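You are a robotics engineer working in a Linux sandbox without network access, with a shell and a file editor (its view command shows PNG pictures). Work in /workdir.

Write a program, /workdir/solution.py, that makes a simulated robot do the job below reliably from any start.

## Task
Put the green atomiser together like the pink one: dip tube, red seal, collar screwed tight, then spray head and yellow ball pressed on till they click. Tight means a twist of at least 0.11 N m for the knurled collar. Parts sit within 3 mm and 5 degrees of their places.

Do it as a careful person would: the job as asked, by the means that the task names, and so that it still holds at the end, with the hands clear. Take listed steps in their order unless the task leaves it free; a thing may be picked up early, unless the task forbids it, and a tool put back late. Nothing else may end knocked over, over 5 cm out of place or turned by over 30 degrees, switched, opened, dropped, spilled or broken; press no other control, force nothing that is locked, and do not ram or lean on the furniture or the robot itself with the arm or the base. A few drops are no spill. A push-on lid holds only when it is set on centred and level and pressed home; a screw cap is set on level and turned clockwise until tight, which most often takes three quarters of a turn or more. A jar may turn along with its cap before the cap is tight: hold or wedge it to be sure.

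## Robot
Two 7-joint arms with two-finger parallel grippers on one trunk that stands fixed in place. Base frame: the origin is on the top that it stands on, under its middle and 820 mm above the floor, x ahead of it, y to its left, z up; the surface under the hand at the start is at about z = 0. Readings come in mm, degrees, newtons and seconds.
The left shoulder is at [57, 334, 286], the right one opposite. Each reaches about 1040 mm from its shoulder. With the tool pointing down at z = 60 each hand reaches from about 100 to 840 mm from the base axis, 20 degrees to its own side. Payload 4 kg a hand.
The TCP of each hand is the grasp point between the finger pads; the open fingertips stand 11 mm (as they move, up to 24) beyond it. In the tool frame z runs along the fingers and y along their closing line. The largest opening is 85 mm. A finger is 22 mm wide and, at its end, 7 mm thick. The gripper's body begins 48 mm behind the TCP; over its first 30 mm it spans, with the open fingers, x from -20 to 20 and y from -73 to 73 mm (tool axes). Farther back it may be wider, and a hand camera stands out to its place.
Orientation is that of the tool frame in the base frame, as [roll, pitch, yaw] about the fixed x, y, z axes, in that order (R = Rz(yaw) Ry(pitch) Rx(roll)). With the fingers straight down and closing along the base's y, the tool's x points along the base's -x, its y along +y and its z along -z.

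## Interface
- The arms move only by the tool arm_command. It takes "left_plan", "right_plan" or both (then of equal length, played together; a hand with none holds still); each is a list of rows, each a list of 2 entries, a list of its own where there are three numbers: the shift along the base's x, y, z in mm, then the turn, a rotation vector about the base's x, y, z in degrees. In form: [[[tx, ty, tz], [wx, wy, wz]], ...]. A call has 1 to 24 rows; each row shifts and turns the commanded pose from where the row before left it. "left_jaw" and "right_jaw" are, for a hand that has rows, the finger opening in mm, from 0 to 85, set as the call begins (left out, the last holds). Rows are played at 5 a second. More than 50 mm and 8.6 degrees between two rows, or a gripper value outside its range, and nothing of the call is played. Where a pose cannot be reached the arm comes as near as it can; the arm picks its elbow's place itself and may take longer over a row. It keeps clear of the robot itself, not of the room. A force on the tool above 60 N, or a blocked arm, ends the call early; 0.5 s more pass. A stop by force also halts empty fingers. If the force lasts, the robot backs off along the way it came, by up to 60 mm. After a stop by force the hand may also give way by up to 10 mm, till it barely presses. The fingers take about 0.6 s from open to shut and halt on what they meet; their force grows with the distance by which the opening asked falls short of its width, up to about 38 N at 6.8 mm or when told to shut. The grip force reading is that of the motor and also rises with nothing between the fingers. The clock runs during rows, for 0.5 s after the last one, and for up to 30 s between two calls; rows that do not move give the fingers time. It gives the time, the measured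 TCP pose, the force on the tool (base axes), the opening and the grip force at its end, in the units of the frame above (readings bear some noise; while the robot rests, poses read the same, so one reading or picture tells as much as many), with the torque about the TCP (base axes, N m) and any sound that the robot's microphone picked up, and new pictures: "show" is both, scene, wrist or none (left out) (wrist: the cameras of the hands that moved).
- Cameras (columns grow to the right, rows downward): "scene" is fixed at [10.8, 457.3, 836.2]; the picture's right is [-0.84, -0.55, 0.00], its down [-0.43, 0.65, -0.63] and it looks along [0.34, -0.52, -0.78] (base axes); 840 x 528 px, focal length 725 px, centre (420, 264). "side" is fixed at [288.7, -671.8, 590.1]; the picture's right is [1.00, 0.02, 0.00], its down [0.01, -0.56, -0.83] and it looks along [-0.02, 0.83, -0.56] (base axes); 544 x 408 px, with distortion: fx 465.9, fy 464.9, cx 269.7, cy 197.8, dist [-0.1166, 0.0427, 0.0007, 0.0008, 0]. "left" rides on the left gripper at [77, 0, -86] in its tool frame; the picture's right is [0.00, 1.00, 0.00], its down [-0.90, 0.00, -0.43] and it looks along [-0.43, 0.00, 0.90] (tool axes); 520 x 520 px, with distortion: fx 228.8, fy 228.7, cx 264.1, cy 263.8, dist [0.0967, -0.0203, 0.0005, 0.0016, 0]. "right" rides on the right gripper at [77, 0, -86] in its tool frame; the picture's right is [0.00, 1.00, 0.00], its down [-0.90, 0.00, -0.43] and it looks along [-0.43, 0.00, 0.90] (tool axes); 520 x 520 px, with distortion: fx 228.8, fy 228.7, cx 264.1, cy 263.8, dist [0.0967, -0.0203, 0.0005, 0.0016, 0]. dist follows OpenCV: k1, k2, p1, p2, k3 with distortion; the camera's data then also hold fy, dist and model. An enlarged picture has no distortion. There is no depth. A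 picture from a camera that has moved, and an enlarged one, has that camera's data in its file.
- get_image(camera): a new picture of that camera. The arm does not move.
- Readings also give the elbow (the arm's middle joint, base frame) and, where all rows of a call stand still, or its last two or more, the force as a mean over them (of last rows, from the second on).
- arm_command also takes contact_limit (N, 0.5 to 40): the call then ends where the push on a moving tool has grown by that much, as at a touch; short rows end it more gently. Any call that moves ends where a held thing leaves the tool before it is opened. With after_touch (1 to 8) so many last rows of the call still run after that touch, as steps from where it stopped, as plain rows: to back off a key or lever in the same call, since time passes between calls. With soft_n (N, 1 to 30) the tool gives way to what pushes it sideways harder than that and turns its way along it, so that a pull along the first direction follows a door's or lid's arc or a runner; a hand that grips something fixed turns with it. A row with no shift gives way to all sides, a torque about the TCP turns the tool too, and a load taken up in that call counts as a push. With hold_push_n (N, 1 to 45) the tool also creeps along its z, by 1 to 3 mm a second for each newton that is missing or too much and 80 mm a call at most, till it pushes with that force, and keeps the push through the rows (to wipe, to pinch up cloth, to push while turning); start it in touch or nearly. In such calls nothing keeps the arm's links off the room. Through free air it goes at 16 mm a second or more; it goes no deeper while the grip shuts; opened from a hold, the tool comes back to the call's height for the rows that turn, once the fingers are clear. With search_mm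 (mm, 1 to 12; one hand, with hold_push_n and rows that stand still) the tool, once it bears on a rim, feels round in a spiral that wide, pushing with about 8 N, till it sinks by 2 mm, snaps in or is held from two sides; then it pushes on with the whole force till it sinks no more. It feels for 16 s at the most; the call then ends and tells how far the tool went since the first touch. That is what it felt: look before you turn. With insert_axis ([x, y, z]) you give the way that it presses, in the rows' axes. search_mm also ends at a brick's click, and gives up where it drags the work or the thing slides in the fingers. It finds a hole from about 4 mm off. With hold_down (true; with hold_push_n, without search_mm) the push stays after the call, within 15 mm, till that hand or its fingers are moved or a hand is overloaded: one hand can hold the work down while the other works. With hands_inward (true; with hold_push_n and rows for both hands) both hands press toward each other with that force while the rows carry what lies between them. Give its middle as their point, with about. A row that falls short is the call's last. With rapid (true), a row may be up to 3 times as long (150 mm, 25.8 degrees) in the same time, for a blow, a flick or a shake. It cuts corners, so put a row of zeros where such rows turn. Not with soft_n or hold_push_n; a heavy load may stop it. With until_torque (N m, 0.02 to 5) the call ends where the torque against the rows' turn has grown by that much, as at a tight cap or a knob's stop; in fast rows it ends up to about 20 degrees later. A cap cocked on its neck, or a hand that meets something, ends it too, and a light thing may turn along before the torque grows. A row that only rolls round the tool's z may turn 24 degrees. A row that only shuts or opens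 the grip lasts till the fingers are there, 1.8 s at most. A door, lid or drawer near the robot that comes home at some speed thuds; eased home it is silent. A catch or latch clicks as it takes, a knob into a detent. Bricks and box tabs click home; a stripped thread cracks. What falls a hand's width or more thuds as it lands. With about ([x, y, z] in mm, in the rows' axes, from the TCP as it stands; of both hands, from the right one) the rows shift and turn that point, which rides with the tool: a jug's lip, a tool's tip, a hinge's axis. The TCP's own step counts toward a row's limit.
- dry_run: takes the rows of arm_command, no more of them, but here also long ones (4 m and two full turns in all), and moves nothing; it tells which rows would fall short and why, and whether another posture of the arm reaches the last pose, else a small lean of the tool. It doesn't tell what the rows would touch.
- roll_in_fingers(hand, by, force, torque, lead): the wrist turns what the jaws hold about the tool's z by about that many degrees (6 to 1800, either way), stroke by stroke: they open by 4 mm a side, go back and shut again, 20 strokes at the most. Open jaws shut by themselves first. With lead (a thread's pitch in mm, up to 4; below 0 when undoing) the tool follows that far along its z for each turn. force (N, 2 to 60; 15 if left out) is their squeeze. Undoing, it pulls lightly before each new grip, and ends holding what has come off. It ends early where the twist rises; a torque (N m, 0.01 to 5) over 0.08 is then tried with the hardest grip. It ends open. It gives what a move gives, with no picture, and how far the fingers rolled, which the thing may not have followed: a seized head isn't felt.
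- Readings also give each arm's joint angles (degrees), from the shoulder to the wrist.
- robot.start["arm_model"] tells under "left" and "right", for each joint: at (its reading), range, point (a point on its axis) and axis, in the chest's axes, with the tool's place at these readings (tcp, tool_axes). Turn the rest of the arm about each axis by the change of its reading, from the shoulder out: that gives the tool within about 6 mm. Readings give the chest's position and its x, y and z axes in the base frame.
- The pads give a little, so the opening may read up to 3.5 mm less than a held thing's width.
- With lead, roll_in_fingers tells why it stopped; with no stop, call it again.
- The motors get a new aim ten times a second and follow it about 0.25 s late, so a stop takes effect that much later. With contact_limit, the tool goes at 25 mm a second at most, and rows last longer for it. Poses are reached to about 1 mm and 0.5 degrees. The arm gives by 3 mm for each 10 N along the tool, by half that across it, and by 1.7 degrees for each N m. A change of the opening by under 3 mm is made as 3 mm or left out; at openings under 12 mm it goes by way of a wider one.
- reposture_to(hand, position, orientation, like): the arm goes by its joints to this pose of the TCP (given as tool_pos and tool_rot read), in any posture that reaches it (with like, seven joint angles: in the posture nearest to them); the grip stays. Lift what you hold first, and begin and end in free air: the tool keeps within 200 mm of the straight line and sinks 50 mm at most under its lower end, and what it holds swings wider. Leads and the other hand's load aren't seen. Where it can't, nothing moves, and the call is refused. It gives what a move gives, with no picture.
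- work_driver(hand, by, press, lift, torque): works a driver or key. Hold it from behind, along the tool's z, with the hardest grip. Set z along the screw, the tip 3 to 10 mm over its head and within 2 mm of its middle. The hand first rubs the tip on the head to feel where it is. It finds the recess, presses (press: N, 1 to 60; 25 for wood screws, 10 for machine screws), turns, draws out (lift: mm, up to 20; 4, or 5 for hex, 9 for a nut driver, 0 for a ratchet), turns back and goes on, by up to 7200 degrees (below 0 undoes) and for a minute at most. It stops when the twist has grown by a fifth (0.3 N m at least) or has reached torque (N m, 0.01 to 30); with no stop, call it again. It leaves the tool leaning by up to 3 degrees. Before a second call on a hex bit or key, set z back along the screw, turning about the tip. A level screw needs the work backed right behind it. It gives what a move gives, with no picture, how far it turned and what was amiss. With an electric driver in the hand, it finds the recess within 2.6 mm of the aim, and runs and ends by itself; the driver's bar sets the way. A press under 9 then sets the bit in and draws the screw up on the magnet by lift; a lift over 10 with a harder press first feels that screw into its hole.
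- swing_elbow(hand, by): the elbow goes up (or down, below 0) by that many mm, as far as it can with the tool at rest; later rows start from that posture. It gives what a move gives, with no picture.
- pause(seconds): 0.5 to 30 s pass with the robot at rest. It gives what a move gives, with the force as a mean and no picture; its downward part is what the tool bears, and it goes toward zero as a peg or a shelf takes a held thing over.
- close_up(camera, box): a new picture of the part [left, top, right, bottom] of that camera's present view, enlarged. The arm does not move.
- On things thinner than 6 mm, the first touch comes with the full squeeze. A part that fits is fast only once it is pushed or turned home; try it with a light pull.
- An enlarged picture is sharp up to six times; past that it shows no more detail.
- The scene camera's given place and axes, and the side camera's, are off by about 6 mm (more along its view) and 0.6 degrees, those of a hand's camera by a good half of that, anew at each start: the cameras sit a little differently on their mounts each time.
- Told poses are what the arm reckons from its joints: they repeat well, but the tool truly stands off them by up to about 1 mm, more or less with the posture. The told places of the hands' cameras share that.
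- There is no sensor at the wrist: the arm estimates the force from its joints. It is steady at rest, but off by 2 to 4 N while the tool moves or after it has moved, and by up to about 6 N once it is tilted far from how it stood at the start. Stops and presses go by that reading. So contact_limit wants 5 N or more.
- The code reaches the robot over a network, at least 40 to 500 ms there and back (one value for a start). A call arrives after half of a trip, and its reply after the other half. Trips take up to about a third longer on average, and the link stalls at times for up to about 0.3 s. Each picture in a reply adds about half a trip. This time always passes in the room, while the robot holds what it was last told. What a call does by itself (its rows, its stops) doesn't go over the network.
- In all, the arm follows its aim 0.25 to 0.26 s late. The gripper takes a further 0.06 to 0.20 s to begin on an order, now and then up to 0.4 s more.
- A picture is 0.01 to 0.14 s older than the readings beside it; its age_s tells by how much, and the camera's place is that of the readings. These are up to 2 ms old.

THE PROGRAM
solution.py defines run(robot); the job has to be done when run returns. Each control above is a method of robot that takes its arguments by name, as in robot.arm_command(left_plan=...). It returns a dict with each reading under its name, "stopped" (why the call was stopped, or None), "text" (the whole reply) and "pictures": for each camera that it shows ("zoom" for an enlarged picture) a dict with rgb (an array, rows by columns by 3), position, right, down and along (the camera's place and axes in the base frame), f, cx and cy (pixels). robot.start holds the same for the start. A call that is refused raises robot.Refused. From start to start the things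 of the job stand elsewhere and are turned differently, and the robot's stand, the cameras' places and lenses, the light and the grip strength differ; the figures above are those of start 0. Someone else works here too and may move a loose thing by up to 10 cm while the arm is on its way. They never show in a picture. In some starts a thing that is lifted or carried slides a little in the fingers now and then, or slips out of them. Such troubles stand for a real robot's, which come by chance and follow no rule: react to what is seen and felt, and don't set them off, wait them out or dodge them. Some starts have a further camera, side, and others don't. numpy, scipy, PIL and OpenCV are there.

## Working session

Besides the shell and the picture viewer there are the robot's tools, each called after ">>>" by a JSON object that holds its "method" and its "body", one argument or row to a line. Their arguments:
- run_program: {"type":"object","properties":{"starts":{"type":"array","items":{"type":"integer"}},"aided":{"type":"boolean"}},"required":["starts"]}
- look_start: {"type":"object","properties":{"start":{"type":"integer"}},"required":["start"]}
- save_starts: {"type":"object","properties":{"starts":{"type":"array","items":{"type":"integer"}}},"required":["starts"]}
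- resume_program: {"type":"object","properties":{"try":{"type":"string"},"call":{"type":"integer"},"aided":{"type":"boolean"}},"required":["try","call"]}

Start 0 reads:
t: 0.0
left_tool_pos: [473.2, 267.6, 288.0]
left_tool_rot: [-180.0, 0.0, -179.9]
left_force: [0.0, 0.0, 0.0]
left_ft_torque: [0.0, 0.0, 0.0]
left_finger_gap: 85.1
left_grip_force: 0.1
left_joint angles: [-36.8, 35.2, -76.6, 89.3, 34.4, 82.8, 138.1]
left_elbow: [244.0, 480.0, 633.0]
right_tool_pos: [427.7, -169.5, 303.3]
right_tool_rot: [-180.0, 0.0, -180.0]
right_force: [0.0, 0.0, 0.0]
right_ft_torque: [0.0, 0.0, 0.0]
right_finger_gap: 85.1
right_grip_force: 0.1
right_joint angles: [-2.8, 16.6, -34.8, 90.8, 9.7, 75.6, 146.7]
right_elbow: [177.1, -341.9, 689.8]
chest position: [-0.3, -0.0, 285.7]
chest axes: [[1.0, -0.0001, 0.0], [0.0001, 1.0, 0.0], [0.0, 0.0, 1.0]]
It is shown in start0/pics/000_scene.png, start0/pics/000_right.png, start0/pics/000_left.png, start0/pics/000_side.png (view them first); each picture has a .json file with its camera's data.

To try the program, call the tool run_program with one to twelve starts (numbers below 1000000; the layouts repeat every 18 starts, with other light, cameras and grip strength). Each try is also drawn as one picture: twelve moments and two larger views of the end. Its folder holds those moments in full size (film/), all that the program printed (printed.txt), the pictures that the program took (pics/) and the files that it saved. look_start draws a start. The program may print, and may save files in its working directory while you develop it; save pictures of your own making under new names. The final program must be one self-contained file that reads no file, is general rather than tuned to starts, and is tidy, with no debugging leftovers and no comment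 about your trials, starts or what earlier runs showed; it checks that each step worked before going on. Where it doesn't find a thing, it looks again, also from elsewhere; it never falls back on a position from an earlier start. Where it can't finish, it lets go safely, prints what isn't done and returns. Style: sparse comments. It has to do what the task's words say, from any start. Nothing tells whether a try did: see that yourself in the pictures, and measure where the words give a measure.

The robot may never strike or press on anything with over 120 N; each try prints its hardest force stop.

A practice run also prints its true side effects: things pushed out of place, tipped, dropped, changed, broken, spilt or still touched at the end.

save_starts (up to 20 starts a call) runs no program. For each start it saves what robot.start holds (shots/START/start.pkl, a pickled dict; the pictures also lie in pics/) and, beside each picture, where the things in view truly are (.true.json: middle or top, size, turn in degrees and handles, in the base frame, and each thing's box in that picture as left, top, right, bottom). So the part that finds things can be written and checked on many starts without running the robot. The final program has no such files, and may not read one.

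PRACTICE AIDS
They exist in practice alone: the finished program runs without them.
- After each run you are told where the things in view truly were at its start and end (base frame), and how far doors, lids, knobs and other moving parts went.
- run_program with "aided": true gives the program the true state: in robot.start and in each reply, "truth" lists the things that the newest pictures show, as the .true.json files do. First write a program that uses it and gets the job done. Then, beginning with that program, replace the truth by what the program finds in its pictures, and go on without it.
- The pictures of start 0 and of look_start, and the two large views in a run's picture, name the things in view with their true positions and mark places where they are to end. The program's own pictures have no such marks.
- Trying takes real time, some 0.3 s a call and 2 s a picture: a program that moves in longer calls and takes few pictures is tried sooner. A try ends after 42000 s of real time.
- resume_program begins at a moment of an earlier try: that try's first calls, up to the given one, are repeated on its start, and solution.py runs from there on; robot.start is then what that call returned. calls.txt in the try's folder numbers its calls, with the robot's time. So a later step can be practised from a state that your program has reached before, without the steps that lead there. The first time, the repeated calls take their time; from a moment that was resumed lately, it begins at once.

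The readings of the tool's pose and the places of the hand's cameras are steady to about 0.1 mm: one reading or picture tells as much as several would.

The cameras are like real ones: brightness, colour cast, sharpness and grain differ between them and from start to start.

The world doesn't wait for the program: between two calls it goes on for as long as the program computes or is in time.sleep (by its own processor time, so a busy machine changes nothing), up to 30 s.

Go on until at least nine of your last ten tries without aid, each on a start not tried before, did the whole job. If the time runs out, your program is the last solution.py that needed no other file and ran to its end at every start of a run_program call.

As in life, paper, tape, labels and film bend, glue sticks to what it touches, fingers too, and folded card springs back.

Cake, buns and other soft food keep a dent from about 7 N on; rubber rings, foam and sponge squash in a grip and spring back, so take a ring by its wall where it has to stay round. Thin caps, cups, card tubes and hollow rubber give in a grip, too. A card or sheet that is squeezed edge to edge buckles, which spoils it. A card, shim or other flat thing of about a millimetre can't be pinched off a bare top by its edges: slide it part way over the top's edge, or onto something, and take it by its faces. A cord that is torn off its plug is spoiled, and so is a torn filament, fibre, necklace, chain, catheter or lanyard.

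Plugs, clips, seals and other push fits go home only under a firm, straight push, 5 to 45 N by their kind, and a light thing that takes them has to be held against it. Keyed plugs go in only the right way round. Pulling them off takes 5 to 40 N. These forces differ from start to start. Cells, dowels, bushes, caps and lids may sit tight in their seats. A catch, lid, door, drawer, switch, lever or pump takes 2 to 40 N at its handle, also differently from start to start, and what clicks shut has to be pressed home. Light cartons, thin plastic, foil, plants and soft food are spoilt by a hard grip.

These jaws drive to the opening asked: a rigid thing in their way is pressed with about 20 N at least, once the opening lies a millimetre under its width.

```bash
cd /workdir; ls -laR . | head -60; nproc; python3 -c "import cv2, scipy, numpy; print(cv2.__version__, scipy.__version__, numpy.__version__)"; for f in start0/pics/*.json; do echo $f; cat $f; echo; done
```

```text
.:
total 16
drwxr-xr-x  4 agent agent 4096 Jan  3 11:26 .
drwxr-xr-x 22 root  root  4096 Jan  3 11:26 ..
drwxr-xr-x  2 agent agent 4096 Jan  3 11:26 pics
drwxr-xr-x  3 agent agent 4096 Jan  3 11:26 start0

./pics:
total 8
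drwxr-xr-x 2 agent agent 4096 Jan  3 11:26 .
drwxr-xr-x 4 agent agent 4096 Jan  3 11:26 ..

./start0:
total 12
drwxr-xr-x 3 agent agent 4096 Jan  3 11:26 .
drwxr-xr-x 4 agent agent 4096 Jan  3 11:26 ..
drwxr-xr-x 2 agent agent 4096 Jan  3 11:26 pics

./start0/pics:
total 1896
drwxr-xr-x 2 agent agent   4096 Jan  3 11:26 .
drwxr-xr-x 3 agent agent   4096 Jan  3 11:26 ..
-rw-r--r-- 1 agent agent    269 Jan  1  1970 000_left.json
-rw-r--r-- 1 agent agent 409544 Jan  1  1970 000_left.png
-rw-r--r-- 1 agent agent    272 Jan  1  1970 000_right.json
-rw-r--r-- 1 agent agent 359323 Jan  1  1970 000_right.png
-rw-r--r-- 1 agent agent    195 Jan  1  1970 000_scene.json
-rw-r--r-- 1 agent agent 764561 Jan  1  1970 000_scene.png
-rw-r--r-- 1 agent agent    269 Jan  1  1970 000_side.json
-rw-r--r-- 1 agent agent 378693 Jan  1  1970 000_side.png
2
4.12.0 1.16.1 2.3.5
start0/pics/000_left.json
{"position": [397.1, 267.9, 373.4], "right": [-0.0032, 1.0, -0.002], "down": [0.902, 0.0037, 0.4318], "along": [0.4318, -0.0005, -0.902], "f": 228.8, "cx": 264.1, "cy": 263.8, "fy": 228.7, "dist": [0.0967, -0.0203, 0.0005, 0.0016, 0], "model": "radial", "age_s": 0.033}
start0/pics/000_right.json
{"position": [350.6, -169.8, 389.7], "right": [-0.0014, 1.0, -0.0019], "down": [0.9022, 0.0021, 0.4315], "along": [0.4315, -0.0012, -0.9022], "f": 228.8, "cx": 264.1, "cy": 263.8, "fy": 228.7, "dist": [0.0967, -0.0203, 0.0005, 0.0016, 0], "model": "radial", "age_s": 0.03}
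start0/pics/000_scene.json
{"position": [10.8, 457.3, 836.2], "right": [-0.8375, -0.5464, 0.0], "down": [-0.4259, 0.6528, -0.6265], "along": [0.3423, -0.5247, -0.7794], "f": 725.3, "cx": 420.0, "cy": 264.0, "age_s": 0.067}
start0/pics/000_side.json
{"position": [288.7, -671.8, 590.1], "right": [0.9997, 0.0241, 0.0], "down": [0.0136, -0.5616, -0.8273], "along": [-0.02, 0.8271, -0.5618], "f": 465.9, "cx": 269.7, "cy": 197.8, "fy": 464.9, "dist": [-0.1166, 0.0427, 0.0007, 0.0008, 0], "model": "radial", "age_s": 0.1}
```

View /workdir/start0/pics/000_scene.png

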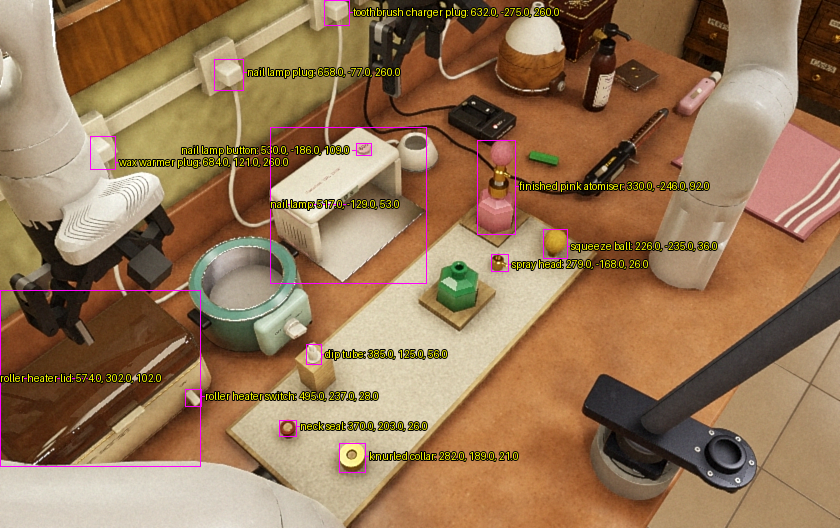

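View /workdir/start0/pics/000_right.png

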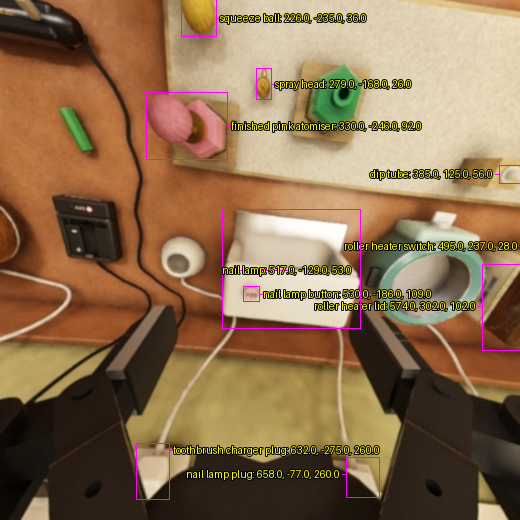

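View /workdir/start0/pics/000_left.png

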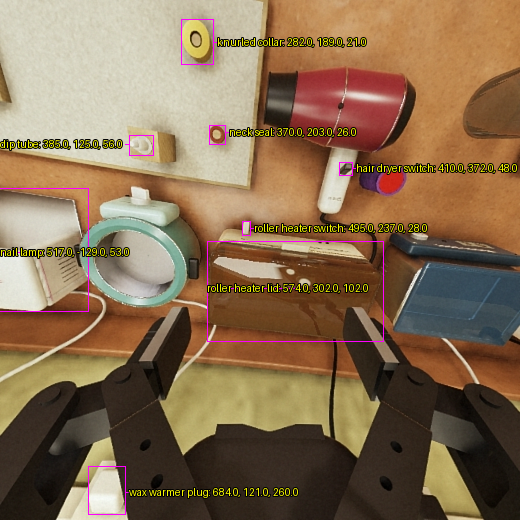

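View /workdir/start0/pics/000_side.png

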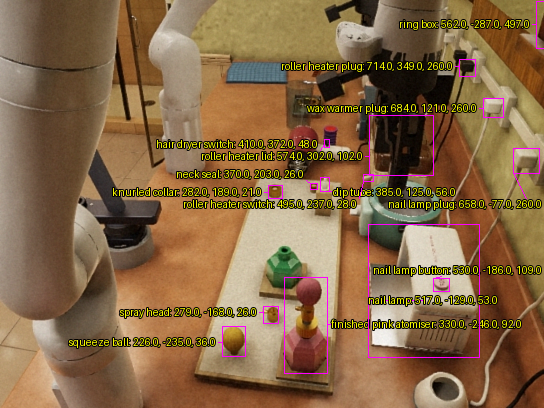

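>>> {"method": "save_starts", "body": {
  "starts": [0,1,2,3,4,5,6,7,8,9,10,11,12,13,14,15,16,17]
}}

```text
shots/0: start.pkl, pics/000_scene.true.json, pics/000_right.true.json, pics/000_left.true.json, pics/000_side.true.json
shots/1: start.pkl, pics/000_scene.true.json, pics/000_right.true.json, pics/000_left.true.json, pics/000_side.true.json
shots/2: start.pkl, pics/000_scene.true.json, pics/000_right.true.json, pics/000_left.true.json, pics/000_side.true.json
shots/3: start.pkl, pics/000_scene.true.json, pics/000_right.true.json, pics/000_left.true.json, pics/000_side.true.json
shots/4: start.pkl, pics/000_scene.true.json, pics/000_right.true.json, pics/000_left.true.json, pics/000_side.true.json
shots/5: start.pkl, pics/000_scene.true.json, pics/000_right.true.json, pics/000_left.true.json, pics/000_side.true.json
shots/6: start.pkl, pics/000_scene.true.json, pics/000_right.true.json, pics/000_left.true.json, pics/000_side.true.json
shots/7: start.pkl, pics/000_scene.true.json, pics/000_right.true.json, pics/000_left.true.json, pics/000_side.true.json
shots/8: start.pkl, pics/000_scene.true.json, pics/000_right.true.json, pics/000_left.true.json, pics/000_side.true.json
shots/9: start.pkl, pics/000_scene.true.json, pics/000_right.true.json, pics/000_left.true.json, pics/000_side.true.json
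shots/10: start.pkl, pics/000_scene.true.json, pics/000_right.true.json, pics/000_left.true.json, pics/000_side.true.json
shots/11: start.pkl, pics/000_scene.true.json, pics/000_right.true.json, pics/000_left.true.json, pics/000_side.true.json
shots/12: start.pkl, pics/000_scene.true.json, pics/000_right.true.json, pics/000_left.true.json, pics/000_side.true.json
shots/13: start.pkl, pics/000_scene.true.json, pics/000_right.true.json, pics/000_left.true.json, pics/000_side.true.json
shots/14: start.pkl, pics/000_scene.true.json, pics/000_right.true.json, pics/000_left.true.json, pics/000_side.true.json
shots/15: start.pkl, pics/000_scene.true.json, pics/000_right.true.json, pics/000_left.true.json, pics/000_side.true.json
shots/16: start.pkl, pics/000_scene.true.json, pics/000_right.true.json, pics/000_left.true.json, pics/000_side.true.json
shots/17: start.pkl, pics/000_scene.true.json, pics/000_right.true.json, pics/000_left.true.json, pics/000_side.true.json
```

```bash
cd /workdir; ls -R shots | head -40; ls pics | head; cat shots/0/pics/*scene*.true.json 2>/dev/null || find . -name "*.true.json" | head
```

```text
shots:
0
1
10
11
12
13
14
15
16
17
2
3
4
5
6
7
8
9

shots/0:
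pics
start.pkl

shots/0/pics:
000_left.json
000_left.png
000_left.true.json
000_right.json
000_right.png
000_right.true.json
000_scene.json
000_scene.png
000_scene.true.json
000_side.json
000_side.png
000_side.true.json

shots/1:
pics
{"time_s": 0.0, "things": [{"name": "dip tube", "centre": [385.0, 125.0, 56.0], "size": [19.0, 19.0, 84.0], "yaw": -98.0, "tilt": 0, "foot_top_z": [14.0, 98.0], "box": [306, 344, 321, 364]}, {"name": "neck seal", "centre": [370.0, 203.0, 26.0], "size": [20.0, 20.0, 4.0], "yaw": -98.0, "tilt": 0, "foot_top_z": [24.0, 28.0], "box": [279, 420, 296, 436]}, {"name": "knurled collar", "centre": [282.0, 189.0, 21.0], "size": [30.0, 30.0, 17.0], "yaw": -98.0, "tilt": 0, "foot_top_z": [12.0, 29.0], "box": [339, 443, 365, 472]}, {"name": "spray head", "centre": [279.0, -168.0, 26.0], "size": [18.0, 26.0, 28.0], "yaw": -98.0, "tilt": 0, "foot_top_z": [12.0, 40.0], "box": [491, 254, 508, 271]}, {"name": "squeeze ball", "centre": [226.0, -235.0, 36.0], "size": [31.0, 32.0, 48.0], "yaw": -98.0, "tilt": 0, "foot_top_z": [12.0, 60.0], "box": [543, 229, 567, 258]}, {"name": "roller heater lid", "centre": [574.0, 302.0, 102.0], "handles": [[506.0, 311.0, 74.0]], "moves": "turns", "axis": [0.13, 0.99, 0.0], "pivot": [634.0, 294.0, 71.0], "now": -0.0, "shut_open": [0.0, 95.0], "box": [0, 290, 200, 466]}, {"name": "nail lamp button", "centre": [530.0, -186.0, 109.0], "handles": [[530.0, -186.0, 112.0]], "moves": "slides", "axis": [0.0, 0.0, -1.0], "now": -0.0, "shut_open": [0.0, 3.0], "box": [356, 143, 371, 155]}, {"name": "toothbrush charger plug", "centre": [632.0, -275.0, 260.0], "size": [26.0, 22.0, 28.0], "yaw": -98.0, "tilt": 90, "foot_top_z": [249.0, 271.0], "box": [324, 0, 349, 25]}, {"name": "nail lamp plug", "centre": [658.0, -77.0, 260.0], "size": [26.0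, 22.0, 28.0], "yaw": -98.0, "tilt": 90, "foot_top_z": [249.0, 271.0], "box": [214, 59, 243, 90]}, {"name": "roller heater plug", "centre": [714.0, 349.0, 260.0], "size": [26.0, 22.0, 28.0], "yaw": -98.0, "tilt": 90, "foot_top_z": [249.0, 271.0]}, {"name": "wax warmer plug", "centre": [684.0, 121.0, 260.0], "size": [26.0, 22.0, 28.0], "yaw": -98.0, "tilt": 90, "foot_top_z": [249.0, 271.0], "box": [90, 136, 115, 169]}, {"name": "ring box", "centre": [562.0, -287.0, 497.0], "size": [100.0, 72.0, 33.0], "yaw": -96.0, "tilt": 0, "foot_top_z": [480.0, 513.0]}, {"name": "roller heater switch", "centre": [495.0, 237.0, 28.0], "handles": [[489.0, 238.0, 26.0]], "moves": "turns", "axis": [0.13, 0.99, 0.0], "pivot": [505.0, 236.0, 33.0], "now": -0.0, "shut_open": [0.0, 50.0], "box": [185, 389, 201, 406]}, {"name": "hair dryer switch", "centre": [410.0, 372.0, 48.0], "handles": [[408.0, 372.0, 53.0]], "moves": "turns", "axis": [0.13, 0.99, 0.0], "pivot": [414.0, 372.0, 37.0], "now": -0.0, "shut_open": [0.0, 50.0]}, {"name": "finished pink atomiser", "centre": [330.0, -246.0, 92.0], "size": [52.0, 60.0, 160.0], "yaw": -98.0, "tilt": 0, "foot_top_z": [12.0, 172.0], "box": [477, 140, 515, 234]}, {"name": "nail lamp", "centre": [517.0, -129.0, 53.0], "size": [190.0, 140.0, 105.0], "yaw": -98.0, "tilt": 0, "foot_top_z": [0.0, 105.0], "box": [270, 127, 426, 283]}]}
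```

```bash
cd /workdir; cat > t1.py <<'E'
import json,pickle,glob
for s in range(18):
    d={}
    for f in glob.glob(f'shots/{s}/pics/*.true.json'):
        for t in json.load(open(f))['things']: d[t['name']]=t
    st=pickle.load(open(f'shots/{s}/start.pkl','rb'))
    print(s, st['left_tool_pos'], st['right_tool_pos'], list(st['pictures']))
    for n,t in d.items():
        if any(k in n for k in ['tube','seal','collar','spray','ball','atomi','green','bottle']):
            print('   ',n,t['centre'],t.get('size'),t.get('yaw'),t.get('tilt'),t.get('foot_top_z'))
print(st.keys()); print(st['text']); print(st['arm_model'])
E
python3 t1.py
```

```text
0 [473.2, 267.6, 288.0] [427.7, -169.5, 303.3] ['scene', 'right', 'left', 'side']
    dip tube [385.0, 125.0, 56.0] [19.0, 19.0, 84.0] -98.0 0 [14.0, 98.0]
    neck seal [370.0, 203.0, 26.0] [20.0, 20.0, 4.0] -98.0 0 [24.0, 28.0]
    knurled collar [282.0, 189.0, 21.0] [30.0, 30.0, 17.0] -98.0 0 [12.0, 29.0]
    spray head [279.0, -168.0, 26.0] [18.0, 26.0, 28.0] -98.0 0 [12.0, 40.0]
    squeeze ball [226.0, -235.0, 36.0] [31.0, 32.0, 48.0] -98.0 0 [12.0, 60.0]
    finished pink atomiser [330.0, -246.0, 92.0] [52.0, 60.0, 160.0] -98.0 0 [12.0, 172.0]
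1 [417.5, 348.0, 297.4] [372.9, -50.2, 372.6] ['scene', 'right', 'left', 'side']
    dip tube [349.0, 221.0, 56.0] [19.0, 19.0, 84.0] -84.0 0 [14.0, 98.0]
    neck seal [316.0, 293.0, 26.0] [20.0, 20.0, 4.0] -84.0 0 [24.0, 28.0]
    knurled collar [234.0, 259.0, 21.0] [30.0, 30.0, 17.0] -84.0 0 [12.0, 29.0]
    spray head [317.0, -89.0, 26.0] [18.0, 26.0, 28.0] -84.0 0 [12.0, 40.0]
    squeeze ball [282.0, -167.0, 36.0] [31.0, 32.0, 48.0] -84.0 0 [12.0, 60.0]
2 [484.8, 443.4, 346.0] [376.1, 10.2, 334.4] ['scene', 'right', 'left', 'side']
    dip tube [310.0, 241.0, 56.0] [19.0, 19.0, 84.0] -77.0 0 [14.0, 98.0]
    neck seal [269.0, 309.0, 26.0] [20.0, 20.0, 4.0] -77.0 0 [24.0, 28.0]
    knurled collar [192.0, 266.0, 21.0] [30.0, 30.0, 17.0] -77.0 0 [12.0, 29.0]
    spray head [313.0, -71.0, 26.0] [18.0, 26.0, 28.0] -77.0 0 [12.0, 40.0]
    squeeze ball [286.0, -152.0, 36.0] [31.0, 32.0, 48.0] -77.0 0 [12.0, 60.0]
    green atomiser bottle [305.0, 15.0, 49.0] [52.0, 60.0, 74.0] -77.0 0 [12.0, 86.0]
3 [476.7, 260.7, 288.2] [365.8, -88.4, 346.6] ['scene', 'right', 'left', 'side']
    dip tube [351.0, 189.0, 56.0] [19.0, 19.0, 84.0] -84.0 0 [14.0, 98.0]
    neck seal [318.0, 261.0, 26.0] [20.0, 20.0, 4.0] -84.0 0 [24.0, 28.0]
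    knurled collar [236.0, 227.0, 21.0] [30.0, 30.0, 17.0] -84.0 0 [12.0, 29.0]
    spray head [320.0, -121.0, 26.0] [18.0, 26.0, 28.0] -84.0 0 [12.0, 40.0]
    squeeze ball [284.0, -199.0, 36.0] [31.0, 32.0, 48.0] -84.0 0 [12.0, 60.0]
    finished pink atomiser [388.0, -184.0, 92.0] [52.0, 60.0, 160.0] -84.0 0 [12.0, 172.0]
4 [329.1, 182.0, 377.2] [451.6, -85.2, 319.1] ['scene', 'right', 'left', 'side']
    dip tube [325.0, 194.0, 56.0] [19.0, 19.0, 84.0] -83.0 0 [14.0, 98.0]
    neck seal [291.0, 266.0, 26.0] [20.0, 20.0, 4.0] -83.0 0 [24.0, 28.0]
    knurled collar [209.0, 230.0, 21.0] [30.0, 30.0, 17.0] -83.0 0 [12.0, 29.0]
    spray head [297.0, -116.0, 26.0] [18.0, 26.0, 28.0] -83.0 0 [12.0, 40.0]
    squeeze ball [263.0, -195.0, 36.0] [31.0, 32.0, 48.0] -83.0 0 [12.0, 60.0]
    finished pink atomiser [367.0, -178.0, 92.0] [52.0, 60.0, 160.0] -83.0 0 [12.0, 172.0]
    green atomiser bottle [298.0, -31.0, 49.0] [52.0, 60.0, 74.0] -83.0 0 [12.0, 86.0]
5 [445.1, 312.0, 299.6] [364.5, -90.4, 333.0] ['scene', 'right', 'left', 'side']
    dip tube [297.0, 178.0, 56.0] [19.0, 19.0, 84.0] -92.0 0 [14.0, 98.0]
    neck seal [275.0, 254.0, 26.0] [20.0, 20.0, 4.0] -92.0 0 [24.0, 28.0]
    knurled collar [189.0, 232.0, 21.0] [30.0, 30.0, 17.0] -92.0 0 [12.0, 29.0]
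    spray head [219.0, -124.0, 26.0] [18.0, 26.0, 28.0] -92.0 0 [12.0, 40.0]
    squeeze ball [172.0, -196.0, 36.0] [31.0, 32.0, 48.0] -92.0 0 [12.0, 60.0]
6 [415.9, 349.7, 351.9] [375.1, -30.8, 321.2] ['scene', 'right', 'left', 'side']
    dip tube [336.0, 196.0, 56.0] [19.0, 19.0, 84.0] -87.0 0 [14.0, 98.0]
    neck seal [307.0, 270.0, 26.0] [20.0, 20.0, 4.0] -87.0 0 [24.0, 28.0]
    knurled collar [223.0, 240.0, 21.0] [30.0, 30.0, 17.0] -87.0 0 [12.0, 29.0]
    spray head [286.0, -112.0, 26.0] [18.0, 26.0, 28.0] -87.0 0 [12.0, 40.0]
    squeeze ball [246.0, -188.0, 36.0] [31.0, 32.0, 48.0] -87.0 0 [12.0, 60.0]
    green atomiser bottle [293.0, -27.0, 49.0] [52.0, 60.0, 74.0] -87.0 0 [12.0, 86.0]
    finished pink atomiser [351.0, -179.0, 92.0] [52.0, 60.0, 160.0] -87.0 0 [12.0, 172.0]
7 [434.5, 150.3, 305.0] [350.4, -136.2, 375.0] ['scene', 'right', 'left', 'side']
    dip tube [390.0, 101.0, 56.0] [19.0, 19.0, 84.0] -102.0 0 [14.0, 98.0]
    neck seal [381.0, 180.0, 26.0] [20.0, 20.0, 4.0] -102.0 0 [24.0, 28.0]
    knurled collar [293.0, 173.0, 21.0] [30.0, 30.0, 17.0] -102.0 0 [12.0, 29.0]
    spray head [262.0, -183.0, 26.0] [18.0, 26.0, 28.0] -102.0 0 [12.0, 40.0]
    squeeze ball [203.0, -246.0, 36.0] [31.0, 32.0, 48.0] -102.0 0 [12.0, 60.0]
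8 [410.3, 207.5, 358.7] [364.2, -96.5, 367.7] ['scene', 'right', 'left', 'side']
    dip tube [333.0, 169.0, 56.0] [19.0, 19.0, 84.0] -89.0 0 [14.0, 98.0]
    neck seal [307.0, 243.0, 26.0] [20.0, 20.0, 4.0] -89.0 0 [24.0, 28.0]
    knurled collar [222.0, 217.0, 21.0] [30.0, 30.0, 17.0] -89.0 0 [12.0, 29.0]
    spray head [273.0, -137.0, 26.0] [18.0, 26.0, 28.0] -89.0 0 [12.0, 40.0]
    squeeze ball [230.0, -212.0, 36.0] [31.0, 32.0, 48.0] -89.0 0 [12.0, 60.0]
    finished pink atomiser [335.0, -206.0, 92.0] [52.0, 60.0, 160.0] -89.0 0 [12.0, 172.0]
    green atomiser bottle [282.0, -52.0, 49.0] [52.0, 60.0, 74.0] -89.0 0 [12.0, 86.0]
9 [400.9, 367.1, 328.2] [374.5, -26.5, 317.5] ['scene', 'right', 'left', 'side']
    dip tube [323.0, 238.0, 56.0] [19.0, 19.0, 84.0] -78.0 0 [14.0, 98.0]
    neck seal [283.0, 307.0, 26.0] [20.0, 20.0, 4.0] -78.0 0 [24.0, 28.0]
    knurled collar [205.0, 265.0, 21.0] [30.0, 30.0, 17.0] -78.0 0 [12.0, 29.0]
    spray head [322.0, -74.0, 26.0] [18.0, 26.0, 28.0] -78.0 0 [12.0, 40.0]
    squeeze ball [294.0, -155.0, 36.0] [31.0, 32.0, 48.0] -78.0 0 [12.0, 60.0]
    finished pink atomiser [396.0, -130.0, 92.0] [52.0, 60.0, 160.0] -78.0 0 [12.0, 172.0]
    green atomiser bottle [315.0, 12.0, 49.0] [52.0, 60.0, 74.0] -78.0 0 [12.0, 86.0]
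10 [479.0, 256.2, 287.9] [442.6, -121.3, 307.8] ['scene', 'right', 'left', 'side']
    dip tube [375.0, 145.0, 56.0] [19.0, 19.0, 84.0] -95.0 0 [14.0, 98.0]
    neck seal [356.0, 221.0, 26.0] [20.0, 20.0, 4.0] -95.0 0 [24.0, 28.0]
    knurled collar [269.0, 203.0, 21.0] [30.0, 30.0, 17.0] -95.0 0 [12.0, 29.0]
    spray head [285.0, -154.0, 26.0] [18.0, 26.0, 28.0] -95.0 0 [12.0, 40.0]
    squeeze ball [235.0, -224.0, 36.0] [31.0, 32.0, 48.0] -95.0 0 [12.0, 60.0]
    finished pink atomiser [340.0, -229.0, 92.0] [52.0, 60.0, 160.0] -95.0 0 [12.0, 172.0]
11 [472.4, 412.8, 278.9] [374.6, -36.4, 297.8] ['scene', 'right', 'left', 'side']
    dip tube [309.0, 201.0, 56.0] [19.0, 19.0, 84.0] -85.0 0 [14.0, 98.0]
    neck seal [277.0, 273.0, 26.0] [20.0, 20.0, 4.0] -85.0 0 [24.0, 28.0]
    knurled collar [195.0, 241.0, 21.0] [30.0, 30.0, 17.0] -85.0 0 [12.0, 29.0]
    spray head [269.0, -109.0, 26.0] [18.0, 26.0, 28.0] -85.0 0 [12.0, 40.0]
    squeeze ball [232.0, -186.0, 36.0] [31.0, 32.0, 48.0] -85.0 0 [12.0, 60.0]
    finished pink atomiser [336.0, -173.0, 92.0] [52.0, 60.0, 160.0] -85.0 0 [12.0, 172.0]
12 [415.9, 196.0, 375.7] [479.3, -256.1, 310.3] ['scene', 'right', 'left', 'side']
    dip tube [387.0, 108.0, 56.0] [19.0, 19.0, 84.0] -96.0 0 [14.0, 98.0]
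    neck seal [370.0, 185.0, 26.0] [20.0, 20.0, 4.0] -96.0 0 [24.0, 28.0]
    knurled collar [283.0, 170.0, 21.0] [30.0, 30.0, 17.0] -96.0 0 [12.0, 29.0]
    spray head [288.0, -188.0, 26.0] [18.0, 26.0, 28.0] -96.0 0 [12.0, 40.0]
    squeeze ball [237.0, -256.0, 36.0] [31.0, 32.0, 48.0] -96.0 0 [12.0, 60.0]
    finished pink atomiser [341.0, -264.0, 92.0] [52.0, 60.0, 160.0] -96.0 0 [12.0, 172.0]
13 [452.3, 301.8, 280.7] [374.4, -37.2, 286.8] ['scene', 'right', 'left', 'side']
    dip tube [333.0, 211.0, 56.0] [19.0, 19.0, 84.0] -84.0 0 [14.0, 98.0]
    neck seal [299.0, 283.0, 26.0] [20.0, 20.0, 4.0] -84.0 0 [24.0, 28.0]
    knurled collar [218.0, 249.0, 21.0] [30.0, 30.0, 17.0] -84.0 0 [12.0, 29.0]
    spray head [301.0, -99.0, 26.0] [18.0, 26.0, 28.0] -84.0 0 [12.0, 40.0]
    squeeze ball [265.0, -177.0, 36.0] [31.0, 32.0, 48.0] -84.0 0 [12.0, 60.0]
    green atomiser bottle [302.0, -14.0, 49.0] [52.0, 60.0, 74.0] -84.0 0 [12.0, 86.0]
    finished pink atomiser [369.0, -162.0, 92.0] [52.0, 60.0, 160.0] -84.0 0 [12.0, 172.0]
14 [426.8, 170.5, 373.8] [445.8, -111.5, 283.9] ['scene', 'right', 'left', 'side']
    dip tube [367.0, 153.0, 56.0] [19.0, 19.0, 84.0] -91.0 0 [14.0, 98.0]
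    neck seal [343.0, 228.0, 26.0] [20.0, 20.0, 4.0] -91.0 0 [24.0, 28.0]
    knurled collar [258.0, 205.0, 21.0] [30.0, 30.0, 17.0] -91.0 0 [12.0, 29.0]
    spray head [295.0, -151.0, 26.0] [18.0, 26.0, 28.0] -91.0 0 [12.0, 40.0]
    squeeze ball [250.0, -223.0, 36.0] [31.0, 32.0, 48.0] -91.0 0 [12.0, 60.0]
    finished pink atomiser [355.0, -222.0, 92.0] [52.0, 60.0, 160.0] -91.0 0 [12.0, 172.0]
    green atomiser bottle [308.0, -66.0, 49.0] [52.0, 60.0, 74.0] -91.0 0 [12.0, 86.0]
15 [451.6, 86.0, 297.7] [391.7, -241.1, 368.3] ['scene', 'right', 'left', 'side']
    dip tube [381.0, 83.0, 56.0] [19.0, 19.0, 84.0] -100.0 0 [14.0, 98.0]
    neck seal [369.0, 161.0, 26.0] [20.0, 20.0, 4.0] -100.0 0 [24.0, 28.0]
    knurled collar [281.0, 151.0, 21.0] [30.0, 30.0, 17.0] -100.0 0 [12.0, 29.0]
    spray head [264.0, -206.0, 26.0] [18.0, 26.0, 28.0] -100.0 0 [12.0, 40.0]
    squeeze ball [208.0, -271.0, 36.0] [31.0, 32.0, 48.0] -100.0 0 [12.0, 60.0]
16 [458.0, 294.0, 319.0] [374.7, -31.9, 319.2] ['scene', 'right', 'left', 'side']
    dip tube [336.0, 197.0, 56.0] [19.0, 19.0, 84.0] -86.0 0 [14.0, 98.0]
    neck seal [306.0, 270.0, 26.0] [20.0, 20.0, 4.0] -86.0 0 [24.0, 28.0]
    knurled collar [223.0, 239.0, 21.0] [30.0, 30.0, 17.0] -86.0 0 [12.0, 29.0]
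    spray head [293.0, -112.0, 26.0] [18.0, 26.0, 28.0] -86.0 0 [12.0, 40.0]
    squeeze ball [254.0, -188.0, 36.0] [31.0, 32.0, 48.0] -86.0 0 [12.0, 60.0]
    green atomiser bottle [297.0, -26.0, 49.0] [52.0, 60.0, 74.0] -86.0 0 [12.0, 86.0]
    finished pink atomiser [358.0, -177.0, 92.0] [52.0, 60.0, 160.0] -86.0 0 [12.0, 172.0]
17 [424.2, 176.1, 343.7] [425.9, -173.4, 370.7] ['scene', 'right', 'left', 'side']
    dip tube [375.0, 127.0, 56.0] [19.0, 19.0, 84.0] -96.0 0 [14.0, 98.0]
    neck seal [357.0, 204.0, 26.0] [20.0, 20.0, 4.0] -96.0 0 [24.0, 28.0]
    knurled collar [270.0, 187.0, 21.0] [30.0, 30.0, 17.0] -96.0 0 [12.0, 29.0]
    spray head [279.0, -170.0, 26.0] [18.0, 26.0, 28.0] -96.0 0 [12.0, 40.0]
    squeeze ball [228.0, -239.0, 36.0] [31.0, 32.0, 48.0] -96.0 0 [12.0, 60.0]
    perfume bottle [633.0, -265.0, 516.0] [38.0, 22.0, 72.0] -97.0 0 [480.0, 552.0]
dict_keys(['stopped', 'text', 't', 'left_tool_pos', 'left_tool_rot', 'left_force', 'left_ft_torque', 'left_finger_gap', 'left_grip_force', 'left_joint angles', 'left_elbow', 'right_tool_pos', 'right_tool_rot', 'right_force', 'right_ft_torque', 'right_finger_gap', 'right_grip_force', 'right_joint angles', 'right_elbow', 'chest position', 'chest axes', 'pictures', 'arm_model'])
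t: 0.0
left_tool_pos: [424.2, 176.1, 343.7]
left_tool_rot: [-179.9, -0.1, 179.9]
left_force: [0.0, 0.0, 0.0]
left_ft_torque: [0.0, 0.0, 0.0]
left_finger_gap: 85.1
left_grip_force: 0.1
left_joint angles: [-3.4, 14.4, -34.2, 85.7, 8.0, 82.4, 149.1]
left_elbow: [160.9, 342.0, 694.1]
right_tool_pos: [425.9, -173.4, 370.7]
right_tool_rot: [180.0, 0.0, 179.9]
right_force: [0.0, 0.0, 0.0]
right_ft_torque: [0.0, 0.0, 0.0]
right_finger_gap: 85.1
right_grip_force: 0.0
right_joint angles: [-12.7, 17.3, -49.8, 80.5, 13.2, 88.2, 143.8]
right_elbow: [176.0, -364.2, 689.0]
chest position: [-0.0, -0.1, 285.8]
chest axes: [[1.0, -0.0004, 0.0], [0.0004, 1.0, 0.0], [0.0, 0.0, 1.0]]
{'left': {'at': [-3.42, 14.43, -34.16, 85.68, 8.01, 82.38, 149.11], 'range': [[-175.0, 175.0], [-126.0, 126.0], [-175.0, 175.0], [2.0, 145.0], [-175.0, 175.0], [-117.0, 117.0], [-175.0, 175.0]], 'point': [[60.0, 330.0, -128.3], [59.7, 335.4, 0.0], [111.6, 344.9, 203.8], [160.8, 342.5, 408.4], [334.8, 230.7, 381.6], [424.8, 176.5, 367.6], [424.5, 176.1, 200.1]], 'axis': [[0.0, 0.0, -1.0], [-0.0597, 0.9982, 0.0], [0.2488, 0.0149, 0.9684], [0.4934, 0.8585, -0.14], [0.8498, -0.5101, -0.1327], [0.5144, 0.8575, -0.0018], [-0.0011, -0.0015, -1.0]], 'slides': [False, False, False, False, False, False, False], 'tcp': [424.3, 175.9, 58.1], 'tool_axes': [[-1.0, 0.0012, 0.0011], [0.0012, 1.0, -0.0015], [-0.0011, -0.0015, -1.0]]}, 'right': {'at': [-12.71, 17.34, -49.78, 80.51, 13.17, 88.16, 143.79], 'range': [[-175.0, 175.0], [-126.0, 126.0], [-175.0, 175.0], [2.0, 145.0], [-175.0, 175.0], [-117.0, 117.0], [-175.0, 175.0]], 'point': [[60.0, -330.0, -128.3], [58.8, -335.2, 0.0], [118.6, -355.3, 200.9], [176.1, -364.0, 403.1], [340.7, -236.0, 397.8], [426.0, -173.4, 394.4], [425.9, -173.3, 226.9]], 'axis': [[0.0, 0.0, 1.0], [0.22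, 0.9755, 0.0], [-0.2908, 0.0656, -0.9545], [-0.5688, 0.7903, 0.2276], [-0.8067, -0.59, 0.0325], [-0.5903, 0.8072, -0.0001], [0.0002, 0.0003, 1.0]], 'slides': [False, False, False, False, False, False, False], 'tcp': [425.9, -173.3, 84.9], 'tool_axes': [[-1.0, 0.0006, 0.0002], [0.0006, 1.0, -0.0003], [-0.0002, -0.0003, -1.0]]}}
```

```bash
cd /workdir; mkdir -p v; cat > t2.py <<'E'
import cv2,numpy as np
for k in range(3):
    ims=[cv2.imread(f'shots/{s}/pics/000_scene.png') for s in range(k*6,k*6+6)]
    ims=[cv2.resize(i,(840,528)) for i in ims]
    cv2.imwrite(f'v/scenes{k}.png',np.vstack([np.hstack(ims[0:2]),np.hstack(ims[2:4]),np.hstack(ims[4:6])]))
E
python3 t2.py
```

```text
(no output)
```

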